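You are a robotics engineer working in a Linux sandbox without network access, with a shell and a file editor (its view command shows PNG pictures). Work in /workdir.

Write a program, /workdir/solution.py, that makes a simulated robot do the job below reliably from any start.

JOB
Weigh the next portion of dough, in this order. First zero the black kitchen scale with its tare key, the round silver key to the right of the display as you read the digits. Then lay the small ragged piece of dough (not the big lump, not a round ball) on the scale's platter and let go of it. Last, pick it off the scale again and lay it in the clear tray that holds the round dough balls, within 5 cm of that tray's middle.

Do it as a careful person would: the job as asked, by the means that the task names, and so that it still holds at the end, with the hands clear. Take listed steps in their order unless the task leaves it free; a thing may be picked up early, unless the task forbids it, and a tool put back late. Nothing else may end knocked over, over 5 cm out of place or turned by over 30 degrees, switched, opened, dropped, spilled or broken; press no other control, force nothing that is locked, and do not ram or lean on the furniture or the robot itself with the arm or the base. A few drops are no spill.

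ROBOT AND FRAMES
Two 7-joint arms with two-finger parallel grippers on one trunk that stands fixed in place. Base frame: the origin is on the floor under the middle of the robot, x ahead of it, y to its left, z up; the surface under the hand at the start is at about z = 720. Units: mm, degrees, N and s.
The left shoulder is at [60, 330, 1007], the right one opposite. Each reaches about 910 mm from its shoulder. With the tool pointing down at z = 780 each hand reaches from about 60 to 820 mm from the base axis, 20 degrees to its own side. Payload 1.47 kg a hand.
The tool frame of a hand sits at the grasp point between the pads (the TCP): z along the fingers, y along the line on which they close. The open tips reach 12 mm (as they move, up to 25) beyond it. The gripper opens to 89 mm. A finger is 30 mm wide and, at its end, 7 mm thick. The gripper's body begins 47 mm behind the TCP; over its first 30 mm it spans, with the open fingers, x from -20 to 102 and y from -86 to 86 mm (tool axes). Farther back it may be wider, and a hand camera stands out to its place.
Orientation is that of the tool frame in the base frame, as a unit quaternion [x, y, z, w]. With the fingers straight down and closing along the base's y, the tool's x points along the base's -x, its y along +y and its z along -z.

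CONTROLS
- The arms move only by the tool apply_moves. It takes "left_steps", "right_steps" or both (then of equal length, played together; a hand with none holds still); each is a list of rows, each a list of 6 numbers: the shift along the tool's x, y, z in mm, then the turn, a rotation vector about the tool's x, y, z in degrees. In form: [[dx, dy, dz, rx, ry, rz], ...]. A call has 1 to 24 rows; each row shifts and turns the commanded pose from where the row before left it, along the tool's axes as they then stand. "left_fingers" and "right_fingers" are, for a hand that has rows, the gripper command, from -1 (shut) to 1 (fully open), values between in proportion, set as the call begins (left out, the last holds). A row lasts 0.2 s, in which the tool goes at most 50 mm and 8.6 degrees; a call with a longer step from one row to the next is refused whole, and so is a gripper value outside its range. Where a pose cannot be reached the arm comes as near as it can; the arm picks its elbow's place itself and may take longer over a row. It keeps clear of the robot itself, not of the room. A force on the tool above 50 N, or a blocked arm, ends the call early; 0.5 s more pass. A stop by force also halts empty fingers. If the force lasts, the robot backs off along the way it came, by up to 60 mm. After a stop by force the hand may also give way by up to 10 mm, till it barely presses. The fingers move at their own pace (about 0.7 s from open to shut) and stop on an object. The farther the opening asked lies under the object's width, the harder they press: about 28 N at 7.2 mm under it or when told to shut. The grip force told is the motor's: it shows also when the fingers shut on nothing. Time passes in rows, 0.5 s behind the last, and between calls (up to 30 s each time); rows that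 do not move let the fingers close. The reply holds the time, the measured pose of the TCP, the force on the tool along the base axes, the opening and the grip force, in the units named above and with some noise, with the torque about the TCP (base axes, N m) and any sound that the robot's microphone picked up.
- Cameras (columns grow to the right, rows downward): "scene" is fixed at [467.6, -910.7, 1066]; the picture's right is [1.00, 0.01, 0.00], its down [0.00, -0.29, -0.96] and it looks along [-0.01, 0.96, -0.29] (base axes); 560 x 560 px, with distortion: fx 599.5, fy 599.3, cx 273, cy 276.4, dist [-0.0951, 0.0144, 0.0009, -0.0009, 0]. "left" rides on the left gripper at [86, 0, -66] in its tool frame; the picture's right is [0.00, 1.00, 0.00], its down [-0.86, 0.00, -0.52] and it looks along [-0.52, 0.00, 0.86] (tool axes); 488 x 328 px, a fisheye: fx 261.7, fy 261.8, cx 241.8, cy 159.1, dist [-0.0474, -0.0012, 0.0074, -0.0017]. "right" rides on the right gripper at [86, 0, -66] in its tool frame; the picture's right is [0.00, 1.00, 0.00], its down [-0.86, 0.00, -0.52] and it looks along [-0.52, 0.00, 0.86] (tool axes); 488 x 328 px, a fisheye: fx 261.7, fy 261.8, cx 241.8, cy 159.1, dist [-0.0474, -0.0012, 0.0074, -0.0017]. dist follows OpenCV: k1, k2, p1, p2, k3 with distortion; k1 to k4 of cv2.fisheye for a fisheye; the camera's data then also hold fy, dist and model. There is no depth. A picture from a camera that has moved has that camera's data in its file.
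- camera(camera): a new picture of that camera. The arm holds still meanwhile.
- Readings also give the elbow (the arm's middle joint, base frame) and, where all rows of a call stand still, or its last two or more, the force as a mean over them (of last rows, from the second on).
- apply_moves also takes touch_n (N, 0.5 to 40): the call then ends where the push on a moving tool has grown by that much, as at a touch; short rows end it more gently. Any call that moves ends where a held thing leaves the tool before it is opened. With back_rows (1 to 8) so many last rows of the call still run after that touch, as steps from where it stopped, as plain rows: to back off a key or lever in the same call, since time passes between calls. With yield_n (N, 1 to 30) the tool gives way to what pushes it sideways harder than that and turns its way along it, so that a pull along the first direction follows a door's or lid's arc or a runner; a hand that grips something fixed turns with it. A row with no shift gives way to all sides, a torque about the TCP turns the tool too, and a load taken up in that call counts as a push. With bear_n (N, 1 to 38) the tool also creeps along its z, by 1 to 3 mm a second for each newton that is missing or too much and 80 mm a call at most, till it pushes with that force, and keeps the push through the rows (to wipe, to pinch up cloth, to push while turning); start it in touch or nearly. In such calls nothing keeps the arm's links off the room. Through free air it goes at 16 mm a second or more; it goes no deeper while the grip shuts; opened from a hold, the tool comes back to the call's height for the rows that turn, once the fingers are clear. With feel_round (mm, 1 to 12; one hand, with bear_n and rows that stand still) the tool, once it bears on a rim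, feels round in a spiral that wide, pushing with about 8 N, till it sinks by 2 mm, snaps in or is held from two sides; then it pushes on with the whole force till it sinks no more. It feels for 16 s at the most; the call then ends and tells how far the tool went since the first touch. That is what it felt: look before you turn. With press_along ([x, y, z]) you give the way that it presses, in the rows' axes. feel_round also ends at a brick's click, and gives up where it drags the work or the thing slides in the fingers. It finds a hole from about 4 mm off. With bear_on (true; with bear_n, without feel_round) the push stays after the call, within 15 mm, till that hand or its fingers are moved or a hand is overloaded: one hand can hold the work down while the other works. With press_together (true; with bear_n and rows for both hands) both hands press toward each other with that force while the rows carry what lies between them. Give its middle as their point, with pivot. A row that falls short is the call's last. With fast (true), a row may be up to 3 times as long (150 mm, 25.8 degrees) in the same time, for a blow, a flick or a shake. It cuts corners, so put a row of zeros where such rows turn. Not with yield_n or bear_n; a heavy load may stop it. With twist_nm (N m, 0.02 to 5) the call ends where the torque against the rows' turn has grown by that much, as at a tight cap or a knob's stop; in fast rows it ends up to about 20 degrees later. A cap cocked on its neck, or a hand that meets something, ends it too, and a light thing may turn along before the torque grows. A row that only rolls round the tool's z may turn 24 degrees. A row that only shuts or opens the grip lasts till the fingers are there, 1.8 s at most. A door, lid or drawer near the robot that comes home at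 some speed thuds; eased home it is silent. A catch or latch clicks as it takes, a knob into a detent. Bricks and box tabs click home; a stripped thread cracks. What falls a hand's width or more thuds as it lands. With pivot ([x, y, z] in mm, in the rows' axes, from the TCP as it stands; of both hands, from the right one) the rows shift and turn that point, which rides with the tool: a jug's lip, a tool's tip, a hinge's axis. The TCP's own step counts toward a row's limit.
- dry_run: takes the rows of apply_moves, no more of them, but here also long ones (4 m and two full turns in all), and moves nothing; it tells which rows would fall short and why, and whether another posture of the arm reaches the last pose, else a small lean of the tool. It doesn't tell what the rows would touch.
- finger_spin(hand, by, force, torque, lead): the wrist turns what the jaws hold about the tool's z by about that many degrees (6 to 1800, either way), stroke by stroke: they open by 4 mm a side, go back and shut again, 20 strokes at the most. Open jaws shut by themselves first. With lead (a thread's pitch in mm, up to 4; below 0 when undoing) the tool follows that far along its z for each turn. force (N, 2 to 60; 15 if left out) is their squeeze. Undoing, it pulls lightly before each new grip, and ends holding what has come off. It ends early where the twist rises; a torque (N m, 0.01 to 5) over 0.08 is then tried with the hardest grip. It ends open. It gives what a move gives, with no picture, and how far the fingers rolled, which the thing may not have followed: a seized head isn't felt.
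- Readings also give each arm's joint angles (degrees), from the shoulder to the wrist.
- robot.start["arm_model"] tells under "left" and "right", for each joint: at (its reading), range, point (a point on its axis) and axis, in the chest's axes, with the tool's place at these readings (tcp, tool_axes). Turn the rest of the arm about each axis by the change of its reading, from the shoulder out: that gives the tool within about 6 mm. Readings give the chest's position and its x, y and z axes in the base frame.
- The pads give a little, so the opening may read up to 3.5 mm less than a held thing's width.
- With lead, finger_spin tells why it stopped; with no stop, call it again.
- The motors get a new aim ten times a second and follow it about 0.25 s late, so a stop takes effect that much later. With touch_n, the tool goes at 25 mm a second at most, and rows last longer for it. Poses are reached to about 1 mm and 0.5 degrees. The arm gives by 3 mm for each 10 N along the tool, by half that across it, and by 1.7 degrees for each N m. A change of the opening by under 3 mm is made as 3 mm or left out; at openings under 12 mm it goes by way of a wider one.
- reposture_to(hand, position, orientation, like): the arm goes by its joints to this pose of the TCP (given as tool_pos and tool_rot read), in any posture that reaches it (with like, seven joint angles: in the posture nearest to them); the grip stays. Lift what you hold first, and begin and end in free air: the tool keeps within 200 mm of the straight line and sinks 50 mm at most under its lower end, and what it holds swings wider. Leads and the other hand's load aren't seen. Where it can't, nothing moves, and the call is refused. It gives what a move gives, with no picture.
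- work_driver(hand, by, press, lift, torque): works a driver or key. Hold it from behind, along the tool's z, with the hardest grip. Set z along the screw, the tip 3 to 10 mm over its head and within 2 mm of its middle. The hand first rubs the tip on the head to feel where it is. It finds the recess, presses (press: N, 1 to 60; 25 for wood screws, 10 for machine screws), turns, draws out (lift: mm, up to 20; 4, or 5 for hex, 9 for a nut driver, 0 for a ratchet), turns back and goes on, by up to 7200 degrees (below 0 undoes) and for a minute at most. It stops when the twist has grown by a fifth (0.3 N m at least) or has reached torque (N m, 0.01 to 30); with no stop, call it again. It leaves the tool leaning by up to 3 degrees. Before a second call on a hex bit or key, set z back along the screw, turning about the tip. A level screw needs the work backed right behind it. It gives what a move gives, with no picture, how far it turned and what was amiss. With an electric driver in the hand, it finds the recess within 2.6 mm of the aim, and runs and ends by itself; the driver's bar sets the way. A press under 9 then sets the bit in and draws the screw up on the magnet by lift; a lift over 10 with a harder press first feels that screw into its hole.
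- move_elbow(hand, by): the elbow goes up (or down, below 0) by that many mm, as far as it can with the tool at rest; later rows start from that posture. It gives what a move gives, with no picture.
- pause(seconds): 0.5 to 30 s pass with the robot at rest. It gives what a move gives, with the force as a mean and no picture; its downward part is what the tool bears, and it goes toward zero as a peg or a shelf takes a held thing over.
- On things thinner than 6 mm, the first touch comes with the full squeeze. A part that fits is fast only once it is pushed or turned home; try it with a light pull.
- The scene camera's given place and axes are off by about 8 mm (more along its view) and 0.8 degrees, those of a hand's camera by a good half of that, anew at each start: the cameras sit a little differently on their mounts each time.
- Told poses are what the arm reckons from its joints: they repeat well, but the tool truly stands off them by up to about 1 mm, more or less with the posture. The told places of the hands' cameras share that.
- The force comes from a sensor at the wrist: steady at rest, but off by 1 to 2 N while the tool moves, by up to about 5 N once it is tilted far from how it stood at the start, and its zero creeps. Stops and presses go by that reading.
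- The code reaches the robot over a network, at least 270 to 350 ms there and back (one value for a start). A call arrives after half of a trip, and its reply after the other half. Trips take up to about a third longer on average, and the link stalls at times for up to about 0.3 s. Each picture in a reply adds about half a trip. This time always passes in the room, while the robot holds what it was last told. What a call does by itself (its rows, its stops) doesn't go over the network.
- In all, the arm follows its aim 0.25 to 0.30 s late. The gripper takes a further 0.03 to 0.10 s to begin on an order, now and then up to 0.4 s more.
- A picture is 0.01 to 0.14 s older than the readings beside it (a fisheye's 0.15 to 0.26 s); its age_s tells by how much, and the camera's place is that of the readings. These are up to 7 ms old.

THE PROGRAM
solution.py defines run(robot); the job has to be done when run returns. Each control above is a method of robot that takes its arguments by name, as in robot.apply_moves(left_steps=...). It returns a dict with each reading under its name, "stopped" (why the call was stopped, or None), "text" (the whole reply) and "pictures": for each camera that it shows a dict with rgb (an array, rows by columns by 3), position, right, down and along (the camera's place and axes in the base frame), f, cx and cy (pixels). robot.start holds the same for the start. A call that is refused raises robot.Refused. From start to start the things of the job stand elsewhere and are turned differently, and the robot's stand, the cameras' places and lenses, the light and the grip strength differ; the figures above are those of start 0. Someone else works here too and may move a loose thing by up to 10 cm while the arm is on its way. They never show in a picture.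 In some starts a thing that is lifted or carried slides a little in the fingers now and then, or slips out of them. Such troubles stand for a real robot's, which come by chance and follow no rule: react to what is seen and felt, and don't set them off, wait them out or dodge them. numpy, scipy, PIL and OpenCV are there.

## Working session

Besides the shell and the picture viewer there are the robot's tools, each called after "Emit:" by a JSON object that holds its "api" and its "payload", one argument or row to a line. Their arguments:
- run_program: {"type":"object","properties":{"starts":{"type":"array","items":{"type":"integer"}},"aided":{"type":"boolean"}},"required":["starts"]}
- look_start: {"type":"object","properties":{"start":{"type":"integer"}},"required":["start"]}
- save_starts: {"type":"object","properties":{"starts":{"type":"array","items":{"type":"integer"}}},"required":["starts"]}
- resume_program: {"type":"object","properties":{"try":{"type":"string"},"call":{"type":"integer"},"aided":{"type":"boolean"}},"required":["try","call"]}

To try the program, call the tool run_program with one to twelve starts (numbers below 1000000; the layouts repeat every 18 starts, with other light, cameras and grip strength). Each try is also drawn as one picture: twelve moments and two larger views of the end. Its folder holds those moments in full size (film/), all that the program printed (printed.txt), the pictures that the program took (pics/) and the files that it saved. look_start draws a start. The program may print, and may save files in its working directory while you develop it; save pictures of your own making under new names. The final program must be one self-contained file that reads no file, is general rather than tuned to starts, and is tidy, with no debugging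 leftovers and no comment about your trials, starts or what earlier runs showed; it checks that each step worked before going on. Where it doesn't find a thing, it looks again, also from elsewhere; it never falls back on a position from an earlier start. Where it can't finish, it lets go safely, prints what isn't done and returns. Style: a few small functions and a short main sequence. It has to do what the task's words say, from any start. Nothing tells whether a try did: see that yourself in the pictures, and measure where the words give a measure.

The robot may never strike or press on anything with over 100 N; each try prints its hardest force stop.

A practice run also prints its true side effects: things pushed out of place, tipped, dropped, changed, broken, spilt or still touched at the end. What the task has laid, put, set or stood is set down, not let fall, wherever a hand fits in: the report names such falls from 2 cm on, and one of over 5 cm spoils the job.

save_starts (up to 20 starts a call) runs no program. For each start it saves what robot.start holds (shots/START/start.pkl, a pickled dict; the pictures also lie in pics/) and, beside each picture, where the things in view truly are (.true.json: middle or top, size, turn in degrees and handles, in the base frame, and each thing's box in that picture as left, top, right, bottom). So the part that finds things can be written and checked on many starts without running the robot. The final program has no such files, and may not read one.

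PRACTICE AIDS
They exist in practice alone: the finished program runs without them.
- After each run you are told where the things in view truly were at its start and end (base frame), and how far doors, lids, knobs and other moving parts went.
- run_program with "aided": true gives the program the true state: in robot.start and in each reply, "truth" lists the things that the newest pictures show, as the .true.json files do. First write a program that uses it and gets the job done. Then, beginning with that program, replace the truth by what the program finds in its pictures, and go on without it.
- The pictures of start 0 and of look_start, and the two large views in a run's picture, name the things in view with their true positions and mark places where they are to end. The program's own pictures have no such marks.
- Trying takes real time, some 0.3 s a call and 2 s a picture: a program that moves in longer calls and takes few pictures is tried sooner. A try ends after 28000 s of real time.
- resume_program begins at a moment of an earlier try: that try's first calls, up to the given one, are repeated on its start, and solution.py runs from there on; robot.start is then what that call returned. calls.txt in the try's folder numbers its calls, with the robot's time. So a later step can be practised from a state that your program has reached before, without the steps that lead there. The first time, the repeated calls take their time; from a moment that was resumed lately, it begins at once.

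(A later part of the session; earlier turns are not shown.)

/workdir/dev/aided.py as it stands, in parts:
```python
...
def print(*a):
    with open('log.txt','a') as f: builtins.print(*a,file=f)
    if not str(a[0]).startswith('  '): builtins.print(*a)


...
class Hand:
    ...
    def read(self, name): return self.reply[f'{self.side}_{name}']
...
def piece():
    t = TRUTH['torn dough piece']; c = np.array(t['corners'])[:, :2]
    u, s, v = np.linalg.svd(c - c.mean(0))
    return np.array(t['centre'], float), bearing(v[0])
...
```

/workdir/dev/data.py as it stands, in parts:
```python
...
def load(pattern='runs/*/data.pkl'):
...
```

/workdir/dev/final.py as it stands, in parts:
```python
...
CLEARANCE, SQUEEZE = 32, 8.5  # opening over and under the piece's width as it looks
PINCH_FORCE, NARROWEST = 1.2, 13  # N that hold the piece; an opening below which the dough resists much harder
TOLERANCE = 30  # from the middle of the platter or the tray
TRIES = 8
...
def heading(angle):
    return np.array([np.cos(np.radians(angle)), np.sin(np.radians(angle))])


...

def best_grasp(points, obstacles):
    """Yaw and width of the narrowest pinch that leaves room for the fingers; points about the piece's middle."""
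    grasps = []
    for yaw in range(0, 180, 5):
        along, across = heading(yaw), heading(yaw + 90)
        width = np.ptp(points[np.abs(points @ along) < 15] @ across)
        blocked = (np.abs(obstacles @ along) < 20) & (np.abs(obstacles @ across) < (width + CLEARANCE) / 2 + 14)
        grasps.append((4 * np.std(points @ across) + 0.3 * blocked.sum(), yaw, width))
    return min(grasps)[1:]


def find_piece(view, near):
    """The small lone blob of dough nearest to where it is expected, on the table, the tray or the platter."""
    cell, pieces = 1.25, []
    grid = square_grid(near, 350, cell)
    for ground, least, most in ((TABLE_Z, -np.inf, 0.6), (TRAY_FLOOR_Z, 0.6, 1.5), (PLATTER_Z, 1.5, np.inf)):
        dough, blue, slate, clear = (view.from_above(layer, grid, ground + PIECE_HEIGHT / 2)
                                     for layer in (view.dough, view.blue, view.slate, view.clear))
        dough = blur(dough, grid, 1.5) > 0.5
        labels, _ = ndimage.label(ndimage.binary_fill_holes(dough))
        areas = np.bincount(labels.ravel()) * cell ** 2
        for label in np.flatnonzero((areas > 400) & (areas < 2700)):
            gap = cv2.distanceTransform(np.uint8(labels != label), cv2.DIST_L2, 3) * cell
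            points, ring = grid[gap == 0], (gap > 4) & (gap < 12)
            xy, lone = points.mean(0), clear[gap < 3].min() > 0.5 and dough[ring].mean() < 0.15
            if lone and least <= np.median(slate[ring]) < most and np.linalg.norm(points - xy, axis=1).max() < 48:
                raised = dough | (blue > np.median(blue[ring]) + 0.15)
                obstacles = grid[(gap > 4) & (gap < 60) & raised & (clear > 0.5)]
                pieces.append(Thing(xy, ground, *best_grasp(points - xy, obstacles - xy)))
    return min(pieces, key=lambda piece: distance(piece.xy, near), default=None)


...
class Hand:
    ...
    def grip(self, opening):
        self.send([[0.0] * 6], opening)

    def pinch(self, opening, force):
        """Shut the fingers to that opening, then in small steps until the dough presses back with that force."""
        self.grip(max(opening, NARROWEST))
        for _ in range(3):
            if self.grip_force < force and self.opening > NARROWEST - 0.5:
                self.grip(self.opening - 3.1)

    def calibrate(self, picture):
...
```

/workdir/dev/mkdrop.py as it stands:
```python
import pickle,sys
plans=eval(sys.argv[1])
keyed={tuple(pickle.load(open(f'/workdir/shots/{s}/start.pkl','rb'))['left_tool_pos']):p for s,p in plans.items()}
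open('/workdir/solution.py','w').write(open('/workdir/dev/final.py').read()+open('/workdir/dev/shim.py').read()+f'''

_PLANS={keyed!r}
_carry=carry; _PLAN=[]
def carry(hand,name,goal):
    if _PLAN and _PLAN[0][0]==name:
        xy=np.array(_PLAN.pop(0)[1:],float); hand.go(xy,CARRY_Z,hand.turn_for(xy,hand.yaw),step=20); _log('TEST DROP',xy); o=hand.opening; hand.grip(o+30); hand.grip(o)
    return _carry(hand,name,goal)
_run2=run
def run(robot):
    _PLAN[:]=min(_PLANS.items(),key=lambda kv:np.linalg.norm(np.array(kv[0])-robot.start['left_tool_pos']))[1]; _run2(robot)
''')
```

```bash
cd /workdir && cat runs/030_start3/log.txt | cut -c1-170
```

```text
   0.0 l [487.1 251.9 974.7] yaw 0 o 88.8 Fz 0.0 G 0.1 j [80, -17, -64, 123, -17, 66, -156]  
   0.0   CAMERA [-3.  -1.5  4.5]
   0.0 r [ 612.2 -244.4  964.8] yaw 0 o 88.8 Fz 0.0 G 0.0 j [-48, 46, 82, 92, -46, 82, -142]  
   0.0   CAMERA [ 1.5  0.  -6. ]
   1.7 l [ 487.   252.  1040.7] yaw 0 o 88.8 Fz -0.2 G 0.0 j [78, -19, -59, 114, -17, 77, -155]  
   4.6 l [ 399.5  429.8 1040.2] yaw 55 o 88.8 Fz -0.2 G 0.0 j [-10, -25, -5, 129, -2, 76, -139]  
   5.9 r [ 612.5 -244.7 1040.4] yaw 0 o 88.8 Fz 0.0 G 0.1 j [-45, 42, 83, 82, -42, 91, -146]  
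   8.7 r [ 400.  -429.9 1040. ] yaw -55 o 88.8 Fz -0.1 G 0.1 j [-11, -24, -5, 128, -2, 76, -140]  
  11.9 l [ 356.6  129.1 1040.1] yaw 5 o 88.8 Fz 0.2 G 0.0 j [15, -24, 16, 128, 7, 76, -147]  
  11.9   SEE #0 tare key near [490 140] -> (array([375.,  55.]), 742.0, 0, 0.0) score 0.946
  15.5 l [ 240.1   66.3 1041. ] yaw -5 o 88.8 Fz -0.1 G 0.0 j [23, -35, 25, 133, 14, 80, -144]  
  15.5   SEE #1 tare key near [375.  55.] -> (array([374.,  55.]), 742.0, 0, 0.0) score 0.836
  18.8 l [373.1  53.7 818.5] yaw 4 o 0.0 Fz -0.3 G 21.4 j [14, 5, 27, 139, -4, 37, -132]  
  18.8   SEE #2 tare key near [374.  55.] -> (array([375.,  51.]), 742.0, 0, 0.0) score 0.692
  21.2 l [375.7  50.5 775.9] yaw 4 o 0.0 Fz 0.0 G 21.6 j [16, 13, 25, 139, -11, 30, -127]  
  23.7 l [375.9  51.2 764.6] yaw 4 o 0.0 Fz 6.3 G 22.5 j [16, 15, 24, 139, -13, 28, -126] click 
  25.1 l [374.3  51.5 817. ] yaw 4 o 0.0 Fz -0.4 G 21.7 j [14, 6, 28, 139, -4, 36, -132]  
  27.3 l [ 353.9  130.4 1040.7] yaw 4 o 88.8 Fz 0.3 G 0.1 j [10, -26, 20, 128, 8, 77, -150]  
  27.3   SEE #3 piece near [490 140] -> (array([446., 272.]), 720.0, 120, 36.6) score None
  29.7 l [ 327.6  205.6 1040. ] yaw 30 o 88.8 Fz 0.3 G 0.1 j [3, -38, 16, 137, 10, 80, -136]  
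  29.7   SEE #4 piece near [446. 272.] -> (array([444., 273.]), 720.0, 125, 35.0) score None
  32.7 l [ 361.6  100.6 1039.4] yaw 17 o 88.8 Fz 0.0 G 0.0 j [8, -21, 25, 124, 9, 76, -134]  
  32.7   SEE #5 platter near [490 140] -> (array([480., 102.]), 748.0, 0, 0.0) score 1.004
  38.4 l [446.4 272.1 799.6] yaw 125 o 66.8 Fz -0.3 G 0.1 j [-18, 3, 26, 145, -3, 32, -44]  
  38.4   SEE #6 piece near [444. 273.] -> (array([450., 270.]), 720.0, 120, 29.2) score None
  40.7 l [449.5 270.6 775.3] yaw 120 o 60.8 Fz 0.1 G 0.1 j [-18, 8, 25, 145, -8, 27, -45]  
  43.5 l [450.3 269.6 747. ] yaw 120 o 60.8 Fz -0.2 G 0.0 j [-16, 14, 22, 144, -14, 23, -41]  
  43.5   BETWEEN #7 0.28
  45.6 l [450.3 269.6 747.3] yaw 120 o 18.8 Fz 0.0 G 1.5 j [-16, 14, 22, 144, -14, 23, -41]  
  47.5 l [450.1 269.3 789.5] yaw 120 o 18.4 Fz -0.2 G 0.2 j [-18, 6, 26, 144, -6, 30, -47]  
  47.5   BETWEEN #8 0.51
  49.3 l [454.2 235.  790.4] yaw 120 o 18.4 Fz -0.1 G 0.1 j [-14, 8, 27, 142, -7, 31, -41]  
  49.3 TEST DROP [455. 235.]
  50.5 l [455.3 235.1 790.5] yaw 120 o 48.4 Fz 0.0 G 0.0 j [-14, 8, 27, 142, -7, 31, -41]  
  52.0 l [455.3 235.1 790.4] yaw 120 o 18.4 Fz -0.1 G 0.1 j [-14, 8, 27, 142, -7, 31, -41]  
  54.3 l [479.2 101.6 789.6] yaw 120 o 18.4 Fz -0.6 G 0.2 j [-2, 21, 31, 126, -18, 37, -19]  
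  54.3   SEE #9 platter near [480. 102.] -> (array([435., 157.]), 748.0, 89, 0.0) score 0.464
  57.8 l [479.1 101.5 772.5] yaw 120 o 18.4 Fz 0.2 G 0.1 j [-1, 23, 30, 126, -19, 35, -18]  stopped in row 8 (left hand): the force on the tool changed by as much as was 
  59.3 l [479.1 101.4 772.4] yaw 120 o 48.4 Fz 0.0 G 0.0 j [-1, 23, 30, 126, -19, 35, -18]  
  60.9 l [479.1 102.4 825.9] yaw 120 o 48.4 Fz -0.4 G 0.0 j [-4, 16, 33, 126, -13, 42, -22]  
  65.0 l [ 345.5  119.3 1040.5] yaw -7 o 88.4 Fz -0.4 G 0.0 j [7, -27, 24, 128, 11, 77, -161]  
  65.0   SEE #10 piece near [479. 102.] -> (array([452., 242.]), 720.0, 125, 29.1) score None
  67.7 l [ 331.9  178.8 1039.6] yaw 28 o 88.4 Fz -0.2 G 0.0 j [-2, -36, 23, 134, 14, 80, -137]  
  67.7   SEE #11 piece near [452. 242.] -> (array([451., 242.]), 720.0, 125, 28.2) score None
  70.7 l [ 351.3   66.2 1039.5] yaw 16 o 88.4 Fz 0.3 G 0.1 j [0, -21, 36, 122, 13, 76, -133]  
  70.7   SEE #12 platter near [480. 102.] -> (array([479., 101.]), 748.0, 0, 0.0) score 0.94
  76.2 l [450.3 241.3 799.5] yaw 125 o 60.4 Fz 0.1 G 0.1 j [-27, 6, 39, 143, -7, 33, -37]  
  76.2   SEE #13 piece near [451. 242.] -> (array([452., 241.]), 720.0, 120, 22.6) score None
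  78.5 l [452.3 241.3 774.7] yaw 120 o 54.4 Fz -0.2 G 0.0 j [-26, 12, 37, 143, -14, 29, -37]  
  82.0 l [452.6 241.5 742. ] yaw 120 o 54.4 Fz 0.4 G 0.2 j [-21, 18, 31, 142, -23, 24, -30]  stopped in row 13 (left hand): the force on the tool changed by as much as wa
  83.1 l [452.3 241.3 746.8] yaw 120 o 54.4 Fz -0.1 G 0.0 j [-22, 17, 32, 143, -22, 24, -31]  
  83.1   BETWEEN #14 0.28
  85.4 l [452.3 241.6 746.5] yaw 120 o 13.2 Fz 0.2 G 2.4 j [-22, 17, 32, 143, -22, 24, -31]  
  87.3 l [452.2 241.8 789.9] yaw 120 o 12.8 Fz -0.4 G 1.2 j [-26, 8, 38, 143, -10, 31, -40]  
  87.3   BETWEEN #15 0.5
  90.4 l [479.1 101.  789.9] yaw 120 o 12.4 Fz -0.4 G 1.0 j [-8, 22, 36, 126, -21, 38, -16]  
  90.4   SEE #16 platter near [479. 101.] -> (array([488., 103.]), 748.0, 1, 0.0) score 0.456
  93.9 l [479.1 100.8 773.4] yaw 120 o 12.8 Fz 0.8 G 0.9 j [-6, 24, 34, 126, -23, 36, -15]  stopped in row 8 (left hand): the force on the tool changed by as much as was 
  95.2 l [479.  100.8 773.2] yaw 120 o 42.8 Fz -0.2 G 0.0 j [-6, 24, 34, 126, -23, 36, -15]  
  96.8 l [478.7 100.8 826.1] yaw 120 o 42.8 Fz -0.1 G 0.0 j [-9, 17, 39, 126, -16, 42, -20]  
 101.1 l [ 346.9  124.3 1040.1] yaw -10 o 88.4 Fz -0.3 G 0.1 j [1, -28, 28, 128, 14, 78, -167]  
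 101.1   SEE #17 piece near [479. 101.] -> (array([479., 102.]), 748.0, 125, 23.7) score None
 103.5 l [ 348.6   65.9 1039.7] yaw 15 o 88.4 Fz -0.1 G 0.1 j [-3, -22, 39, 122, 14, 77, -135]  
 103.5   SEE #18 platter near [479. 101.] -> (array([479., 101.]), 748.0, 0, 0.0) score 0.94
 105.6 l [ 348.2   68.7 1040.5] yaw 14 o 88.4 Fz -0.3 G 0.0 j [-3, -23, 38, 122, 14, 77, -137]  
 105.6   SEE #19 piece near [479. 102.] -> (array([479., 101.]), 748.0, 120, 28.6) score None
 107.4 l [ 362.5   96.1 1039.9] yaw 19 o 88.4 Fz -0.1 G 0.1 j [-6, -24, 36, 124, 15, 77, -137]  
 107.4   SEE #20 tray near [490 140] -> (array([ 664., -256.]), 723.0, 164, 0.0) score 0.166
 111.5 l [ 400.   430.5 1039.7] yaw 60 o 88.4 Fz 0.0 G 0.1 j [-28, -25, 9, 129, 4, 76, -140]  
 114.6 r [ 539.  -206.1 1039.9] yaw -22 o 88.8 Fz 0.2 G 0.0 j [5, 3, 10, 101, -1, 76, -143]  
 114.6   SEE #21 tray near [ 664. -256.] -> (array([ 673., -265.]), 723.0, 166, 0.0) score 0.228
 119.6 r [476.9 101.6 826.9] yaw -60 o 60.8 Fz 0.2 G 0.0 j [33, 35, 16, 94, -11, 53, -68]  
 119.6   SEE #22 piece near [479. 101.] -> (array([480.,  99.]), 748.0, 120, 17.8) score None
 122.2 r [480.5  98.7 802.2] yaw -60 o 50.0 Fz 0.2 G 0.1 j [33, 37, 15, 95, -12, 50, -67]  
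 125.0 r [481.1  98.9 775.1] yaw -60 o 50.0 Fz 0.3 G 0.2 j [33, 40, 14, 95, -13, 46, -67]  
 125.0   BETWEEN #23 0.24
 126.9 r [481.   98.4 775.2] yaw -60 o 13.2 Fz 0.2 G 0.7 j [34, 40, 14, 95, -13, 47, -67]  
 128.3 r [481.2  98.7 776.3] yaw -60 o 3.2 Fz 1.6 G 26.3 j [34, 40, 14, 95, -13, 47, -67]  
 129.2 r [481.3  98.3 780.2] yaw -60 o 10.0 Fz 0.0 G 0.9 j [33, 39, 14, 95, -13, 47, -67]  stopped in row 1 (right hand): the held thing left the tool; the commanded pose
 130.9 r [481.6  98.9 773.8] yaw -60 o 10.4 Fz 0.9 G 1.0 j [33, 40, 14, 95, -13, 47, -67]  stopped in row 5 (right hand): the force on the tool changed by as much as was 
 132.4 r [481.5  98.9 772.6] yaw -60 o 40.4 Fz 0.2 G 0.0 j [34, 40, 14, 95, -13, 47, -67]  
 134.1 r [480.9  98.7 826.1] yaw -60 o 40.0 Fz -0.1 G 0.0 j [32, 35, 16, 94, -11, 53, -68]  
 138.0 r [ 400.  -431.  1039.2] yaw -60 o 40.4 Fz 0.2 G 0.0 j [-1, -25, -13, 128, -6, 76, -131]  
 140.8 l [ 346.2   85.8 1040.3] yaw 5 o 88.4 Fz -0.1 G 0.1 j [-2, -25, 34, 124, 15, 77, -148]  
 140.8   SEE #24 piece near [481.  99.] -> (array([481., 103.]), 748.0, 125, 25.0) score None
 144.1 l [ 399.1  431.3 1042.1] yaw 61 o 88.4 Fz -0.4 G 0.1 j [-26, -25, 8, 128, 3, 76, -139]  
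 147.2 r [ 545.6 -222.  1039.7] yaw -19 o 88.8 Fz 0.0 G 0.1 j [15, 4, -2, 101, 1, 76, -149]  
 147.2   SEE #25 tray near [ 673. -265.] -> (array([ 673., -265.]), 723.0, 166, 0.0) score 0.241
 151.3 r [480.2 101.8 824.6] yaw -55 o 56.8 Fz 0.6 G 0.2 j [40, 34, 7, 93, -6, 53, -76]  
 151.3   SEE #26 piece near [481. 103.] -> (array([483.,  97.]), 748.0, 120, 15.2) score None
 154.5 r [482.6  98.5 803.1] yaw -60 o 46.8 Fz -0.1 G 0.0 j [40, 36, 7, 94, -5, 50, -72]  
 157.9 r [483.5  97.7 770.9] yaw -60 o 46.8 Fz 0.3 G 0.0 j [40, 40, 6, 95, -5, 46, -72]  stopped in row 13 (right hand): the force on the tool changed by as much as was a
 159.0 r [483.3  97.3 773.9] yaw -60 o 46.8 Fz 0.1 G 0.1 j [40, 39, 6, 95, -6, 46, -71]  
 159.0   BETWEEN #27 0.22
 161.0 r [483.1  97.5 773.9] yaw -60 o 12.8 Fz 0.3 G 0.0 j [40, 39, 6, 95, -6, 46, -71]  
 162.0 r [483.2  97.5 774.4] yaw -60 o 7.6 Fz 1.0 G 7.1 j [40, 39, 6, 95, -6, 46, -71]  
 163.3 r [482.3  97.2 789.8] yaw -60 o 6.8 Fz -0.1 G 5.9 j [40, 37, 7, 95, -5, 48, -72]  
 163.3   BETWEEN #28 0.48
 168.2 r [ 620.7 -200.1  790.9] yaw -60 o 6.4 Fz -0.2 G 4.7 j [11, 33, 2, 103, -2, 44, -106]  
 168.2 TEST DROP [ 620. -200.]
 169.5 r [ 620.7 -200.   791. ] yaw -60 o 36.4 Fz 0.1 G 0.1 j [11, 32, 2, 103, -2, 44, -106]  
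 171.0 r [ 620.7 -200.   791. ] yaw -60 o 7.2 Fz 0.1 G 0.0 j [11, 32, 2, 103, -2, 44, -106]  
 172.9 r [ 673.1 -264.7  789.7] yaw -60 o 7.2 Fz -0.2 G 0.0 j [5, 40, 2, 90, -1, 50, -114]  
 172.9   SEE #29 tray near [ 673. -265.] -> (array([ 673., -265.]), 723.0, 164, 0.0) score 0.148
 178.3 r [ 673.3 -264.7  748.1] yaw -60 o 7.2 Fz 0.7 G 0.3 j [5, 44, 2, 90, -2, 46, -113]  stopped in row 16 (right hand): the force on the tool changed by as much as was
 179.7 r [ 673.2 -264.7  748. ] yaw -60 o 37.2 Fz 0.3 G 0.0 j [5, 44, 2, 90, -2, 45, -113]  
 181.8 r [ 672.7 -264.5  825.9] yaw -60 o 37.2 Fz 0.0 G 0.1 j [4, 37, 2, 89, -2, 54, -113]  
 184.1 r [ 547.6 -213.5 1039.5] yaw -23 o 88.4 Fz -0.2 G 0.0 j [3, 4, 11, 100, -1, 76, -143]  
 184.1   SEE #30 piece near [ 673. -264.] -> (array([ 621., -201.]), 723.0, 140, 34.6) score None
 186.1 r [ 492.1 -161.7 1039.6] yaw -17 o 88.4 Fz -0.2 G 0.0 j [6, -3, 15, 108, 1, 74, -143]  
 186.1   SEE #31 piece near [ 621. -201.] -> (array([ 623., -200.]), 723.0, 140, 34.7) score None
 188.1 r [ 551.  -207.2 1040.5] yaw -26 o 88.4 Fz 0.2 G 0.1 j [3, 5, 12, 98, -1, 76, -140]  
 188.1   SEE #32 tray near [ 673. -265.] -> (array([ 676., -265.]), 723.0, 166, 0.0) score 0.237
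 191.8 r [ 622.8 -199.6  800.7] yaw -40 o 66.4 Fz -0.1 G 0.0 j [7, 32, 7, 102, -5, 46, -124]  
 191.8   SEE #33 piece near [ 623. -200.] -> (array([ 624., -199.]), 723.0, 140, 32.0) score None
 193.7 r [ 624.6 -199.5  778.2] yaw -40 o 63.6 Fz 0.1 G 0.1 j [7, 35, 6, 101, -6, 44, -124]  
 197.5 r [ 624.5 -199.3  743.4] yaw -40 o 63.6 Fz 1.1 G 0.0 j [8, 39, 6, 101, -6, 40, -123]  stopped in row 15 (right hand): the force on the tool changed by as much as w
 198.6 r [ 624.  -199.1  749.1] yaw -40 o 63.6 Fz -0.3 G 0.0 j [7, 38, 6, 102, -6, 40, -124]  
 198.6   BETWEEN #34 0.37
 201.3 r [ 624.7 -199.1  749.8] yaw -40 o 23.2 Fz -0.3 G 0.3 j [7, 38, 7, 102, -6, 40, -124]  
 202.5 r [ 624.7 -199.2  749.8] yaw -40 o 19.6 Fz 0.5 G 2.0 j [7, 38, 7, 102, -6, 41, -124]  
 204.4 r [ 624.6 -199.1  789.9] yaw -40 o 19.6 Fz 0.0 G 0.0 j [7, 34, 7, 101, -6, 46, -124]  
 204.4   BETWEEN #35 0.62
 206.9 r [ 675.3 -264.8  790. ] yaw -40 o 19.2 Fz -0.1 G 0.8 j [1, 41, 6, 89, -6, 51, -131]  
 206.9   SEE #36 tray near [ 676. -265.] -> None score None
 211.4 r [ 675.6 -264.8  749.2] yaw -40 o 19.6 Fz 0.5 G 0.3 j [1, 45, 6, 90, -6, 46, -131]  stopped in row 16 (right hand): the force on the tool changed by as much as wa
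 212.9 r [ 675.6 -264.7  749.3] yaw -40 o 49.6 Fz 0.1 G 0.0 j [1, 45, 6, 90, -6, 46, -131]  
 215.0 r [ 675.6 -264.8  826.3] yaw -40 o 49.6 Fz -0.1 G 0.0 j [0, 38, 8, 88, -6, 55, -131]  
 218.1 r [ 550.5 -218.6 1038.5] yaw -21 o 88.4 Fz 0.1 G 0.0 j [-2, 5, 15, 99, -1, 76, -146]  
 218.1   SEE #37 piece near [ 676. -265.] -> (array([ 675., -265.]), 723.0, 140, 25.3) score None
 220.0 r [ 552.1 -210.3 1041.1] yaw -24 o 88.4 Fz 0.2 G 0.0 j [-1, 6, 15, 98, -1, 77, -142]  
 220.0   SEE #38 tray near [ 676. -265.] -> (array([ 673., -265.]), 723.0, 166, 0.0) score 0.239
```

```bash
cd /workdir && python3 - <<'E'
import glob,re
for f in sorted(glob.glob('runs/02[2-9]_*/log.txt')+glob.glob('runs/030_*/log.txt')):
    L=open(f).read().split('\n'); out=[]; z=None
    for i,l in enumerate(L):
        m=re.search(r' [lr] \[\s*(\S+)\s+(\S+)\s+(\S+?)\s*\]',l)
        if m: z=float(m[3])
        m=re.search(r'SEE #\d+ piece.*, (\S+), (\S+)\) score',l)
        if m and z<900: out.append(m[2])
    print(f.split('/')[1], out)
E
cat dev/d2.py; history 2>/dev/null | tail -3; cat runs/030_start3/calls.txt | cut -c1-120 | sed -n 55,80p
```

```text
022_start215 ['29.9', '25.3']
022_start238 ['28.7', '23.5']
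022_start244 ['29.9', '24.9']
022_start26 ['31.7', '23.1']
022_start35 ['29.5', '24.5']
022_start46 ['29.3', '26.6']
022_start50 ['27.6', '25.5']
022_start77 ['27.9', '25.7']
024_start24 ['27.8', '25.8']
024_start29 ['30.1', '27.1']
024_start33 ['29.9', '24.5', '22.2']
024_start77 ['31.5', '28.4', '25.4']
026_start720016 []
026_start90009 []
027_start13 ['28.4', '22.9']
027_start720016 ['29.3', '23.1']
027_start77 ['28.5', '23.6']
027_start90009 ['29.3', '22.6']
028_start123453 ['29.5', '24.8', '20.1']
028_start234574 ['28.9', '22.8']
028_start345678 ['29.0', '22.9']
028_start456791 ['28.7', '22.9']
029_start123453 ['28.7', '24.1']
029_start234574 ['28.9', '19.6']
029_start50 ['29.3', '23.7']
029_start555555 ['29.5', '20.6']
029_start666667 ['28.5', '24.1']
029_start777779 ['28.9', '22.9']
030_start1 ['28.9', '23.2', '23.0']
030_start3 ['29.2', '22.6', '17.8', '15.2', '32.0']
030_start7 ['29.5', '24.8', '43.6', '23.1']
import pickle,cv2,numpy as np,sys,glob
sys.path.insert(0,'/workdir/dev')
from data import tile
def load2(run):
    D=pickle.load(open(f'/workdir/runs/{run}/data2.pkl','rb'))
    for d in D: d['pic']['rgb']=cv2.imdecode(d['pic']['png'],1); d['run']=run
    return D
if __name__=='__main__':
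    ims=[]
    for a in sys.argv[2:]:
        run,idx=a.split(':'); D=load2(run)
        for i in idx.split(','):
            d=D[int(i)]; im=d['pic']['rgb'].copy(); cv2.putText(im,f"{run} #{i} {d['tag']}",(60,14),0,.45,(255,255,0),1); ims.append(im)
    tile(ims,int(sys.argv[1]))
55 96.8 s apply_moves
56 101.1 s apply_moves
57 101.5 s camera
58 103.5 s apply_moves
59 103.8 s camera
60 105.6 s apply_moves
61 106.0 s camera
62 107.4 s apply_moves
63 107.7 s camera
64 111.5 s apply_moves
65 114.6 s apply_moves
66 115.0 s camera
67 119.6 s apply_moves
68 119.9 s camera
69 122.2 s apply_moves
70 125.0 s apply_moves
71 125.3 s camera
72 126.9 s apply_moves
73 128.3 s apply_moves
74 129.2 s apply_moves
75 130.9 s apply_moves
76 132.4 s apply_moves
77 134.1 s apply_moves
78 138.0 s apply_moves
79 140.8 s apply_moves
80 141.1 s camera
```

```bash
cd /workdir && python3 dev/d2.py 3 030_start3:6,13,22,23,26,33
```

```text
(no output)
```

View /tmp/m.png

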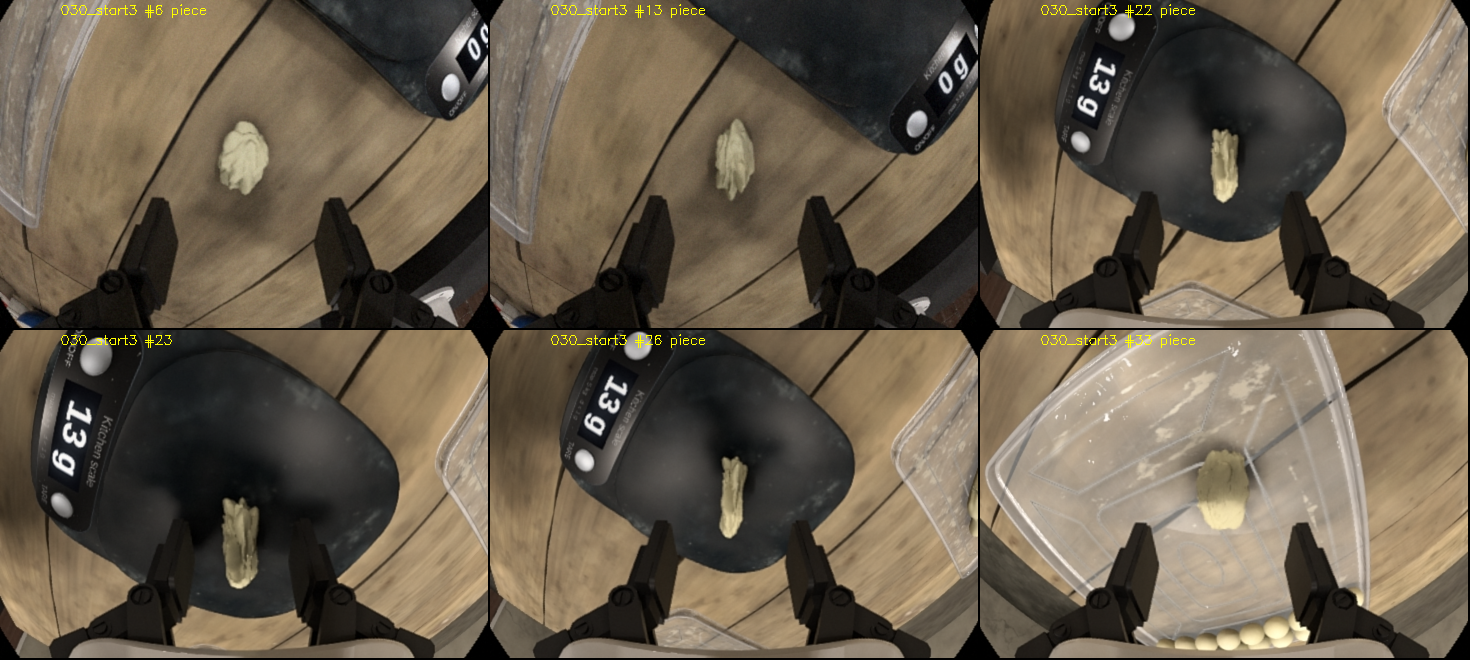

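```bash
cd /workdir && cp dev/final.py dev/v6.py && python3 - <<'E'
p='dev/final.py'; s=open(p).read()
old=s[s.index('def best_grasp('):s.index('def find_piece(')]
new='''def best_grasp(points, obstacles):
    """Yaw and width of the narrowest pinch that leaves room for the fingers; points about the piece's middle."""
    def width(yaw):
        return np.ptp(points[np.abs(points @ heading(yaw)) < 15] @ heading(yaw + 90))

    def cost(yaw):
        along, across = np.abs(obstacles @ heading(yaw)), np.abs(obstacles @ heading(yaw + 90))
        blocked = (along < 20) & (across < (width(yaw) + CLEARANCE) / 2 + 14)
        return 4 * np.std(points @ heading(yaw + 90)) + 0.3 * blocked.sum()

    best = min(range(0, 180, 5), key=cost)
    if width(best) < TOO_THIN:
        best += 90
    return best, width(best)


'''
s=s.replace(old,new)
s=s.replace("""PINCH_FORCE, NARROWEST = 1.2, 13  # N that hold the piece; an opening below which the dough resists much harder
""","""PINCH_FORCE, PINCH_STEP = 1.2, 3.1  # N that hold the piece; about the least step that the fingers make
NARROWEST, TOO_THIN = 12.5, 19.5  # least opening that is reached gently; a thinner piece is taken by its ends
""")
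s=s.replace("""        self.grip(max(opening, NARROWEST))
        for _ in range(3):
            if self.grip_force < force and self.opening > NARROWEST - 0.5:
                self.grip(self.opening - 3.1)
""","""        self.grip(max(opening, NARROWEST))
        for _ in range(3):
            if self.grip_force < force and self.opening - PINCH_STEP > NARROWEST:
                self.grip(self.opening - PINCH_STEP)
""")
open(p,'w').write(s)
E
diff dev/v6.py dev/final.py; grep -h "TEST DROP" runs/030_start*/log.txt; ls shots | head -80 | tr '\n' ' '
```

```text
30c30,31
< PINCH_FORCE, NARROWEST = 1.2, 13  # N that hold the piece; an opening below which the dough resists much harder
---
> PINCH_FORCE, PINCH_STEP = 1.2, 3.1  # N that hold the piece; about the least step that the fingers make
> NARROWEST, TOO_THIN = 12.5, 19.5  # least opening that is reached gently; a thinner piece is taken by its ends
239,245c240,251
<     grasps = []
<     for yaw in range(0, 180, 5):
<         along, across = heading(yaw), heading(yaw + 90)
<         width = np.ptp(points[np.abs(points @ along) < 15] @ across)
<         blocked = (np.abs(obstacles @ along) < 20) & (np.abs(obstacles @ across) < (width + CLEARANCE) / 2 + 14)
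<         grasps.append((4 * np.std(points @ across) + 0.3 * blocked.sum(), yaw, width))
<     return min(grasps)[1:]
---
>     def width(yaw):
>         return np.ptp(points[np.abs(points @ heading(yaw)) < 15] @ heading(yaw + 90))
> 
>     def cost(yaw):
>         along, across = np.abs(obstacles @ heading(yaw)), np.abs(obstacles @ heading(yaw + 90))
>         blocked = (along < 20) & (across < (width(yaw) + CLEARANCE) / 2 + 14)
>         return 4 * np.std(points @ heading(yaw + 90)) + 0.3 * blocked.sum()
> 
>     best = min(range(0, 180, 5), key=cost)
>     if width(best) < TOO_THIN:
>         best += 90
>     return best, width(best)
342,343c348,349
<             if self.grip_force < force and self.opening > NARROWEST - 0.5:
<                 self.grip(self.opening - 3.1)
---
>             if self.grip_force < force and self.opening - PINCH_STEP > NARROWEST:
>                 self.grip(self.opening - PINCH_STEP)
  95.9 TEST DROP [560. -40.]
  49.3 TEST DROP [455. 235.]
 168.2 TEST DROP [ 620. -200.]
  94.7 TEST DROP [520.  20.]
 152.1 TEST DROP [ 610. -170.]
0 1 10 11 12 13 14 15 16 17 18 19 2 20 200 201 202 203 204 205 206 207 208 209 21 210 211 212 213 214 215 216 217 218 219 22 220 221 222 223 224 225 226 227 228 229 23 230 231 232 233 234 235 236 237 238 239 24 240 241 242 243 244 245 246 247 248 249 25 250 251 252 253 254 255 256 257 258 259 26 
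```

```bash
cd /workdir && python3 - <<'E'
import pickle,json,glob
for s in (3,5,8,12,14,17):
    f=glob.glob(f'shots/{s}/**/*scene*.true.json',recursive=True)[0]
    t=json.load(open(f)); t=t if isinstance(t,list) else t.get('things',t)
    print(s, str(t)[:0], [(x.get('name'),[round(v) for v in (x.get('middle') or x.get('top'))[:2]]) for x in t if any(k in x.get('name','') for k in ('piece','scale','tray','portion','scrap'))] if isinstance(t,list) else list(t)[:10])
E
```

```text
Traceback (most recent call last):
  File "<stdin>", line 5, in <module>
TypeError: 'NoneType' object is not subscriptable
```

```bash
cd /workdir && ls shots/3 shots/3/pics 2>/dev/null; python3 -c "
import json,glob
f=glob.glob('shots/3/**/*scene*.true.json',recursive=True)[0]; print(open(f).read()[:1500])"
```

```text
shots/3:
pics
start.pkl

shots/3/pics:
000_left.json
000_left.png
000_left.true.json
000_right.json
000_right.png
000_right.true.json
000_scene.json
000_scene.png
000_scene.true.json
{"time_s": 0.0, "things": [{"name": "tare key", "centre": [377.0, 53.0, 741.0], "handles": [[377.0, 53.0, 742.0]], "moves": "slides", "axis": [0.0, 0.0, -1.0], "now": -0.0, "shut_open": [0.0, 2.0], "box": [357, 325, 366, 329]}, {"name": "torn dough piece", "centre": [449.0, 272.0, 727.0], "corners": [[432.0, 287.0, 728.0], [449.0, 254.0, 726.0], [463.0, 252.0, 726.0], [446.0, 294.0, 726.0]], "top_z": 738.0, "box": [445, 358, 471, 372]}, {"name": "scale platter", "top": [480.0, 100.0, 748.0], "size": [132.0, 124.0], "yaw": -90.0}, {"name": "free part of the ball tray", "top": [641.0, -256.0, 723.0], "size": [256.0, 260.0], "yaw": 75.0}, {"name": "ball tray", "centre": [675.0, -265.0, 728.0], "size": [288.0, 361.0, 16.0], "yaw": 75.0, "tilt": 0, "foot_top_z": [720.0, 736.0], "box": [46, 310, 269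, 406]}, {"name": "power key", "centre": [377.0, 147.0, 741.0], "handles": [[377.0, 147.0, 742.0]], "moves": "slides", "axis": [0.0, 0.0, -1.0], "now": -0.0, "shut_open": [0.0, 2.0], "box": [399, 333, 408, 337]}, {"name": "kitchen scale", "centre": [450.0, 100.0, 734.0], "size": [160.0, 212.0, 28.0], "yaw": -90.0, "tilt": 0, "foot_top_z": [720.0, 748.0], "box": [322, 323, 416, 373]}, {"name": "dough ball", "centre": [795.0, -295.0, 735.0], "corners": [[781.0, -298.0, 732.0], [798.0, -310.0, 732.0], [809.0, -293.0, 732.0], [792.0, -282.0, 732.0]], "top_z": 748.0, "box": [93, 354, 109, 369]}, {"name": "dough ball", "centre": [801.0, -267.0, 735.0], "corners": [[791.0, -258.0, 732.0], [793.
```

```bash
cd /workdir && python3 - <<'E'
import pickle,json,glob,numpy as np
plans={}
for s in (3,5,8,12,14,17):
    t=json.load(open(f'shots/{s}/pics/000_scene.true.json'))['things']
    d={x['name']:np.array((x.get('centre') or x.get('top'))[:2]) for x in t}
    print(s,{k:d.get(k) for k in ('torn dough piece','scale platter','kitchen scale','ball tray')})
E
```

```text
3 {'torn dough piece': array([449., 272.]), 'scale platter': array([480., 100.]), 'kitchen scale': array([450., 100.]), 'ball tray': array([ 675., -265.])}
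5 {'torn dough piece': array([499., 322.]), 'scale platter': array([530., 150.]), 'kitchen scale': array([500., 150.]), 'ball tray': None}
8 {'torn dough piece': array([449., 272.]), 'scale platter': array([480., 100.]), 'kitchen scale': None, 'ball tray': array([ 624., -271.])}
12 {'torn dough piece': array([449., 272.]), 'scale platter': array([481., 100.]), 'kitchen scale': array([451., 100.]), 'ball tray': None}
14 {'torn dough piece': array([449., 322.]), 'scale platter': array([481., 150.]), 'kitchen scale': array([451., 150.]), 'ball tray': None}
17 {'torn dough piece': array([449., 322.]), 'scale platter': array([481., 150.]), 'kitchen scale': array([451., 150.]), 'ball tray': None}
```

```bash
cd /workdir && python3 dev/mkdrop.py "{3:[('platter',455,235),('tray',620,-200)],5:[('platter',505,300)],14:[('platter',455,300),('tray',600,-190)],8:[('platter',455,240),('platter',450,265)]}" && python3 -m py_compile solution.py && echo ok
```

```text
ok
```

Emit:
{"api": "run_program", "payload": {
  "starts": [3,5,14,8]
}}

```text
start 3: the program ran to its end; ended at 193 s after 112 calls; force stops 0; side effects: none; picture: runs/031_start3/film.png
truly, at the start (base frame, mm): tare key middle [377.0, 53.0, 741.0], slid to -0.0 (shut 0.0, open 2.0); torn dough piece middle [449.0, 272.0, 727.0]; scale platter top [480.0, 100.0, 748.0], turned -90.0 degrees; free part of the ball tray top [641.0, -256.0, 723.0], turned 75.0 degrees; ball tray middle [675.0, -265.0, 728.0], turned 75.0 degrees; power key middle [377.0, 147.0, 741.0], slid to -0.0 (shut 0.0, open 2.0); kitchen scale middle [450.0, 100.0, 734.0], turned -90.0 degrees; dough ball middle [795.0, -295.0, 735.0]; dough ball middle [801.0, -267.0, 735.0]; dough ball middle [788.0,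 -325.0, 735.0]; dough ball middle [808.0, -237.0, 735.0]; dough ball middle [780.0, -353.0, 735.0]; dough ball middle [814.0, -208.0, 735.0]; dough ball middle [772.0, -383.0, 735.0]; dough ball middle [820.0, -178.0, 735.0]; dough ball middle [824.0, -305.0, 735.0]
truly, at the end (base frame, mm): tare key middle [378.0, 53.0, 741.0], slid to -0.0 (shut 0.0, open 2.0); torn dough piece middle [677.0, -265.0, 734.0]; scale platter top [481.0, 100.0, 748.0], turned -90.0 degrees; free part of the ball tray top [642.0, -256.0, 723.0], turned 75.0 degrees; ball tray middle [675.0, -265.0, 728.0], turned 75.0 degrees; dough ball middle [801.0, -267.0, 735.0]; dough ball middle [795.0, -295.0, 735.0]; dough ball middle [808.0, -237.0, 735.0]; dough ball middle [814.0, -208.0, 735.0]; dough ball middle [788.0, -325.0, 735.0]; dough ball middle [780.0, -353.0, 735.0]; dough ball middle [820.0, -178.0, 735.0]; power key middle [378.0, 147.0, 741.0], slid to -0.0 (shut 0.0, open 2.0); dough ball middle [772.0, -383.0, 735.0]; dough ball middle [831.0, -275.0, 734.0]; dough ball middle [824.0, -305.0, 735.0]
truly, parts that move: tare key slides from 0 (shut) to 2 (open) mm: -0 at the start, -0 to 1.5 on the way, -0 at the end; power key slides from 0 (shut) to 2 (open) mm: -0 at the start, -0 to -0 on the way, -0 at the end
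Done: the scale was tared, and the piece was weighed and lies in the tray.

start 5: the program ran to its end; ended at 150 s after 87 calls; force stops 0; side effects: none; picture: runs/031_start5/film.png
truly, at the start (base frame, mm): tare key middle [427.0, 103.0, 741.0], slid to -0.0 (shut 0.0, open 2.0); torn dough piece middle [499.0, 322.0, 727.0]; scale platter top [530.0, 150.0, 748.0], turned -90.0 degrees; free part of the ball tray top [739.0, -235.0, 723.0], turned 78.0 degrees; power key middle [427.0, 197.0, 741.0], slid to -0.0 (shut 0.0, open 2.0); kitchen scale middle [500.0, 150.0, 734.0], turned -90.0 degrees
truly, at the end (base frame, mm): tare key middle [428.0, 103.0, 741.0], slid to -0.0 (shut 0.0, open 2.0); torn dough piece middle [770.0, -249.0, 734.0]; scale platter top [531.0, 150.0, 748.0], turned -90.0 degrees; free part of the ball tray top [739.0, -235.0, 723.0], turned 78.0 degrees; ball tray middle [773.0, -243.0, 728.0], turned 78.0 degrees; power key middle [428.0, 197.0, 741.0], slid to -0.0 (shut 0.0, open 2.0); dough ball middle [899.0, -238.0, 735.0]; dough ball middle [894.0, -267.0, 735.0]; dough ball middle [905.0, -209.0, 735.0]; dough ball middle [888.0, -297.0, 735.0]; dough ball middle [909.0, -179.0, 735.0]; dough ball middle [883.0, -326.0, 735.0]; dough ball middle [913.0, -149.0, 735.0]; dough ball middle [876.0, -355.0, 735.0]; dough ball middle [930.0, -245.0, 734.0]; dough ball middle [924.0, -275.0, 735.0]
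truly, parts that move: tare key slides from 0 (shut) to 2 (open) mm: -0 at the start, -0 to 1.5 on the way, -0 at the end; power key slides from 0 (shut) to 2 (open) mm: -0 at the start, -0 to -0 on the way, -0 at the end
Done: the scale was tared, and the piece was weighed and lies in the tray.

start 14: the program ran to its end; ended at 200 s after 110 calls; force stops 0; side effects: none; picture: runs/031_start14/film.png
truly, at the start (base frame, mm): tare key middle [377.0, 103.0, 741.0], slid to -0.0 (shut 0.0, open 2.0); torn dough piece middle [449.0, 322.0, 727.0]; scale platter top [481.0, 150.0, 748.0], turned -90.0 degrees; free part of the ball tray top [686.0, -301.0, 723.0], turned 179.0 degrees; dough ball middle [568.0, -147.0, 735.0]; dough ball middle [570.0, -111.0, 735.0]; dough ball middle [598.0, -145.0, 735.0]; dough ball middle [600.0, -111.0, 735.0]; dough ball middle [628.0, -144.0, 735.0]; dough ball middle [630.0, -111.0, 734.0]; dough lump middle [746.0, 405.0, 746.0]; kitchen scale middle [451.0, 150.0, 734.0], turned -90.0 degrees; power key middle [377.0, 197.0, 741.0], slid to -0.0 (shut 0.0, open 2.0); dough ball middle [658.0, -143.0, 735.0]; dough ball middle [659.0, -112.0, 734.0]; dough tray middle [753.0, 374.0, 728.0], turned 88.0 degrees
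truly, at the end (base frame, mm): tare key middle [378.0, 103.0, 741.0], slid to -0.0 (shut 0.0, open 2.0); torn dough piece middle [685.0, -266.0, 735.0]; scale platter top [481.0, 150.0, 748.0], turned -90.0 degrees; free part of the ball tray top [686.0, -301.0, 723.0], turned 179.0 degrees; dough ball middle [568.0, -147.0, 735.0]; dough ball middle [598.0, -145.0, 735.0]; dough ball middle [628.0, -144.0, 735.0]; dough ball middle [570.0, -111.0, 735.0]; dough ball middle [600.0, -111.0, 735.0]; dough ball middle [658.0, -143.0, 735.0]; dough ball middle [630.0, -111.0, 734.0]; dough ball middle [659.0, -112.0, 734.0]; dough ball middle [688.0, -142.0, 735.0]; ball tray middle [687.0, -266.0, 728.0], turned 179.0 degrees; dough ball middle [689.0, -111.0, 735.0]; dough ball middle [718.0, -142.0, 735.0]
truly, parts that move: tare key slides from 0 (shut) to 2 (open) mm: -0 at the start, -0 to 1.5 on the way, -0 at the end; power key slides from 0 (shut) to 2 (open) mm: -0 at the start, -0 to -0 on the way, -0 at the end
Done: the scale was tared, and the piece was weighed and lies in the tray.

start 8: the program ran to its end; ended at 203 s after 110 calls; force stops 0; side effects: none; picture: runs/031_start8/film.png
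truly, at the start (base frame, mm): tare key middle [377.0, 53.0, 741.0], slid to -0.0 (shut 0.0, open 2.0); torn dough piece middle [449.0, 272.0, 727.0]; scale platter top [480.0, 100.0, 748.0], turned -90.0 degrees; free part of the ball tray top [640.0, -302.0, 723.0], turned -153.0 degrees; dough ball middle [542.0, -175.0, 735.0]; dough ball middle [516.0, -189.0, 735.0]; dough ball middle [568.0, -161.0, 735.0]; dough ball middle [490.0, -204.0, 735.0]; dough ball middle [595.0, -147.0, 735.0]; dough ball middle [529.0, -146.0, 734.0]; dough ball middle [502.0, -159.0, 734.0]; dough ball middle [555.0, -132.0, 735.0]; ball tray middle [624.0, -271.0, 728.0], turned -153.0 degrees; dough ball middle [463.0, -219.0, 735.0]; dough ball middle [476.0, -173.0, 735.0]; dough ball middle [621.0, -133.0, 735.0]
truly, at the end (base frame, mm): tare key middle [378.0, 53.0, 741.0], slid to -0.0 (shut 0.0, open 2.0); torn dough piece middle [626.0, -274.0, 733.0]; scale platter top [481.0, 100.0, 748.0], turned -90.0 degrees; free part of the ball tray top [640.0, -302.0, 723.0], turned -153.0 degrees; dough ball middle [490.0, -204.0, 735.0]; dough ball middle [516.0, -189.0, 735.0]; dough ball middle [463.0, -219.0, 735.0]; dough ball middle [476.0, -173.0, 735.0]; dough ball middle [542.0, -175.0, 735.0]; dough ball middle [502.0, -159.0, 734.0]; dough ball middle [449.0, -187.0, 735.0]; dough ball middle [529.0, -146.0, 734.0]; dough ball middle [568.0, -161.0, 735.0]; dough ball middle [555.0, -132.0, 735.0]; dough ball middle [595.0, -147.0, 735.0]; dough ball middle [582.0, -118.0, 735.0]
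truly, parts that move: tare key slides from 0 (shut) to 2 (open) mm: -0 at the start, -0 to 1.5 on the way, -0 at the end; power key slides from 0 (shut) to 2 (open) mm: -0 at the start, -0 to -0 on the way, -0 at the end
Done: the scale was tared, and the piece was weighed and lies in the tray.
```

```bash
cd /workdir && for r in runs/031_*; do echo "== $r"; grep -E "SEE.*piece|BETWEEN|TEST| o ([1-9]|[1-4][0-9])\.[0-9] " $r/log.txt | awk '/SEE/{printf "\n  see%s w%s a%s | ", $3, $(NF-2), $(NF-3)} /BETWEEN/{printf "b%s ", $4} /TEST/{printf "DROP "} / o /{for(i=1;i<=NF;i++){if($i=="o")o=$(i+1); if($i=="G")g=$(i+1)} printf "%s/%s ", o, g} END{print ""}' | grep -E "b0"; done
```

```text
== runs/031_start14
  see#6 w30.1) a115, | b0.29 22.0/0.9 17.6/1.5 17.6/0.7 b0.5 17.3/0.8 DROP 47.2/0.0 17.3/0.0 17.3/0.1 17.3/0.0 47.2/0.1 47.2/0.0 
  see#13 w21.6) a120, | b0.26 12.2/2.6 11.9/1.4 b0.44 11.9/1.2 11.9/2.0 42.1/0.0 42.1/0.1 
  see#22 w53.3) a210, | b0.24 45.4/0.4 40.0/0.5 35.3/0.4 31.0/0.7 30.2/0.3 b0.65 30.2/0.4 DROP 30.2/0.1 30.2/0.0 30.2/0.2 
  see#29 w21.6) a100, | b0.23 11.9/2.8 11.9/1.9 b0.43 11.9/1.4 11.9/2.8 42.1/0.0 42.1/0.1 
== runs/031_start3
  see#6 w28.2) a120, | b0.28 18.0/1.4 17.6/0.3 b0.5 17.6/0.3 DROP 47.6/0.0 17.6/0.1 17.6/0.1 17.6/0.1 47.6/0.0 47.6/0.1 
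  see#13 w21.2) a90, | b0.29 12.4/3.2 11.6/2.0 b0.48 11.6/1.1 11.6/1.8 41.6/0.0 41.6/0.1 
  see#22 w55.0) a180, | b0.33 46.8/0.3 43.2/0.6 39.2/0.6 35.6/0.4 35.2/0.8 b0.7 35.2/0.3 DROP 35.2/0.0 35.2/0.1 35.2/0.1 
  see#29 w45.9) a175, | b0.29 38.0/0.0 34.4/0.9 30.4/0.8 26.8/1.5 26.8/0.3 b0.58 26.8/0.0 26.8/1.5 
== runs/031_start5
  see#7 w29.2) a120, | b0.29 18.9/1.3 18.5/0.5 b0.55 18.5/0.1 DROP 48.5/0.1 18.5/0.0 18.5/0.0 18.5/0.1 48.5/0.1 48.5/0.1 
  see#14 w23.2) a115, | b0.29 15.2/1.4 14.8/0.6 b0.53 14.8/1.1 14.8/0.4 44.8/0.1 44.8/0.0 
  see#24 w20.0) a115, | b0.26 12.9/1.7 12.6/1.5 b0.55 12.6/0.6 12.6/1.2 42.5/0.0 42.5/0.0 
== runs/031_start8
  see#7 w28.9) a120, | b0.29 18.9/0.9 15.9/1.1 13.3/3.1 12.9/1.4 b0.44 12.6/1.6 DROP 42.5/0.1 12.6/0.1 12.6/0.0 12.6/0.1 42.5/0.1 42.5/0.1 
  see#14 w58.7) a175, | b0.47 48.1/6.9 45.9/0.3 b0.69 45.5/0.1 DROP 45.5/0.1 45.5/0.1 45.9/0.1 
  see#21 w57.5) a180, | b0.47 48.8/4.2 46.6/0.0 b0.43 46.6/0.0 47.4/0.6 
  see#30 w49.3) a175, | b0.29 40.7/0.7 37.4/0.0 34.4/1.2 34.4/1.0 b0.63 34.4/0.6 34.4/0.7 
```

```bash
cd /workdir && cp dev/final.py solution.py && python3 dev/d2.py 3 031_start8:14,16,30,32 031_start3:24,31 && awk 'length>120' solution.py | wc -l && python3 -m pyflakes solution.py 2>&1 | head
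```

```text
0
python3.13: No module named pyflakes
```

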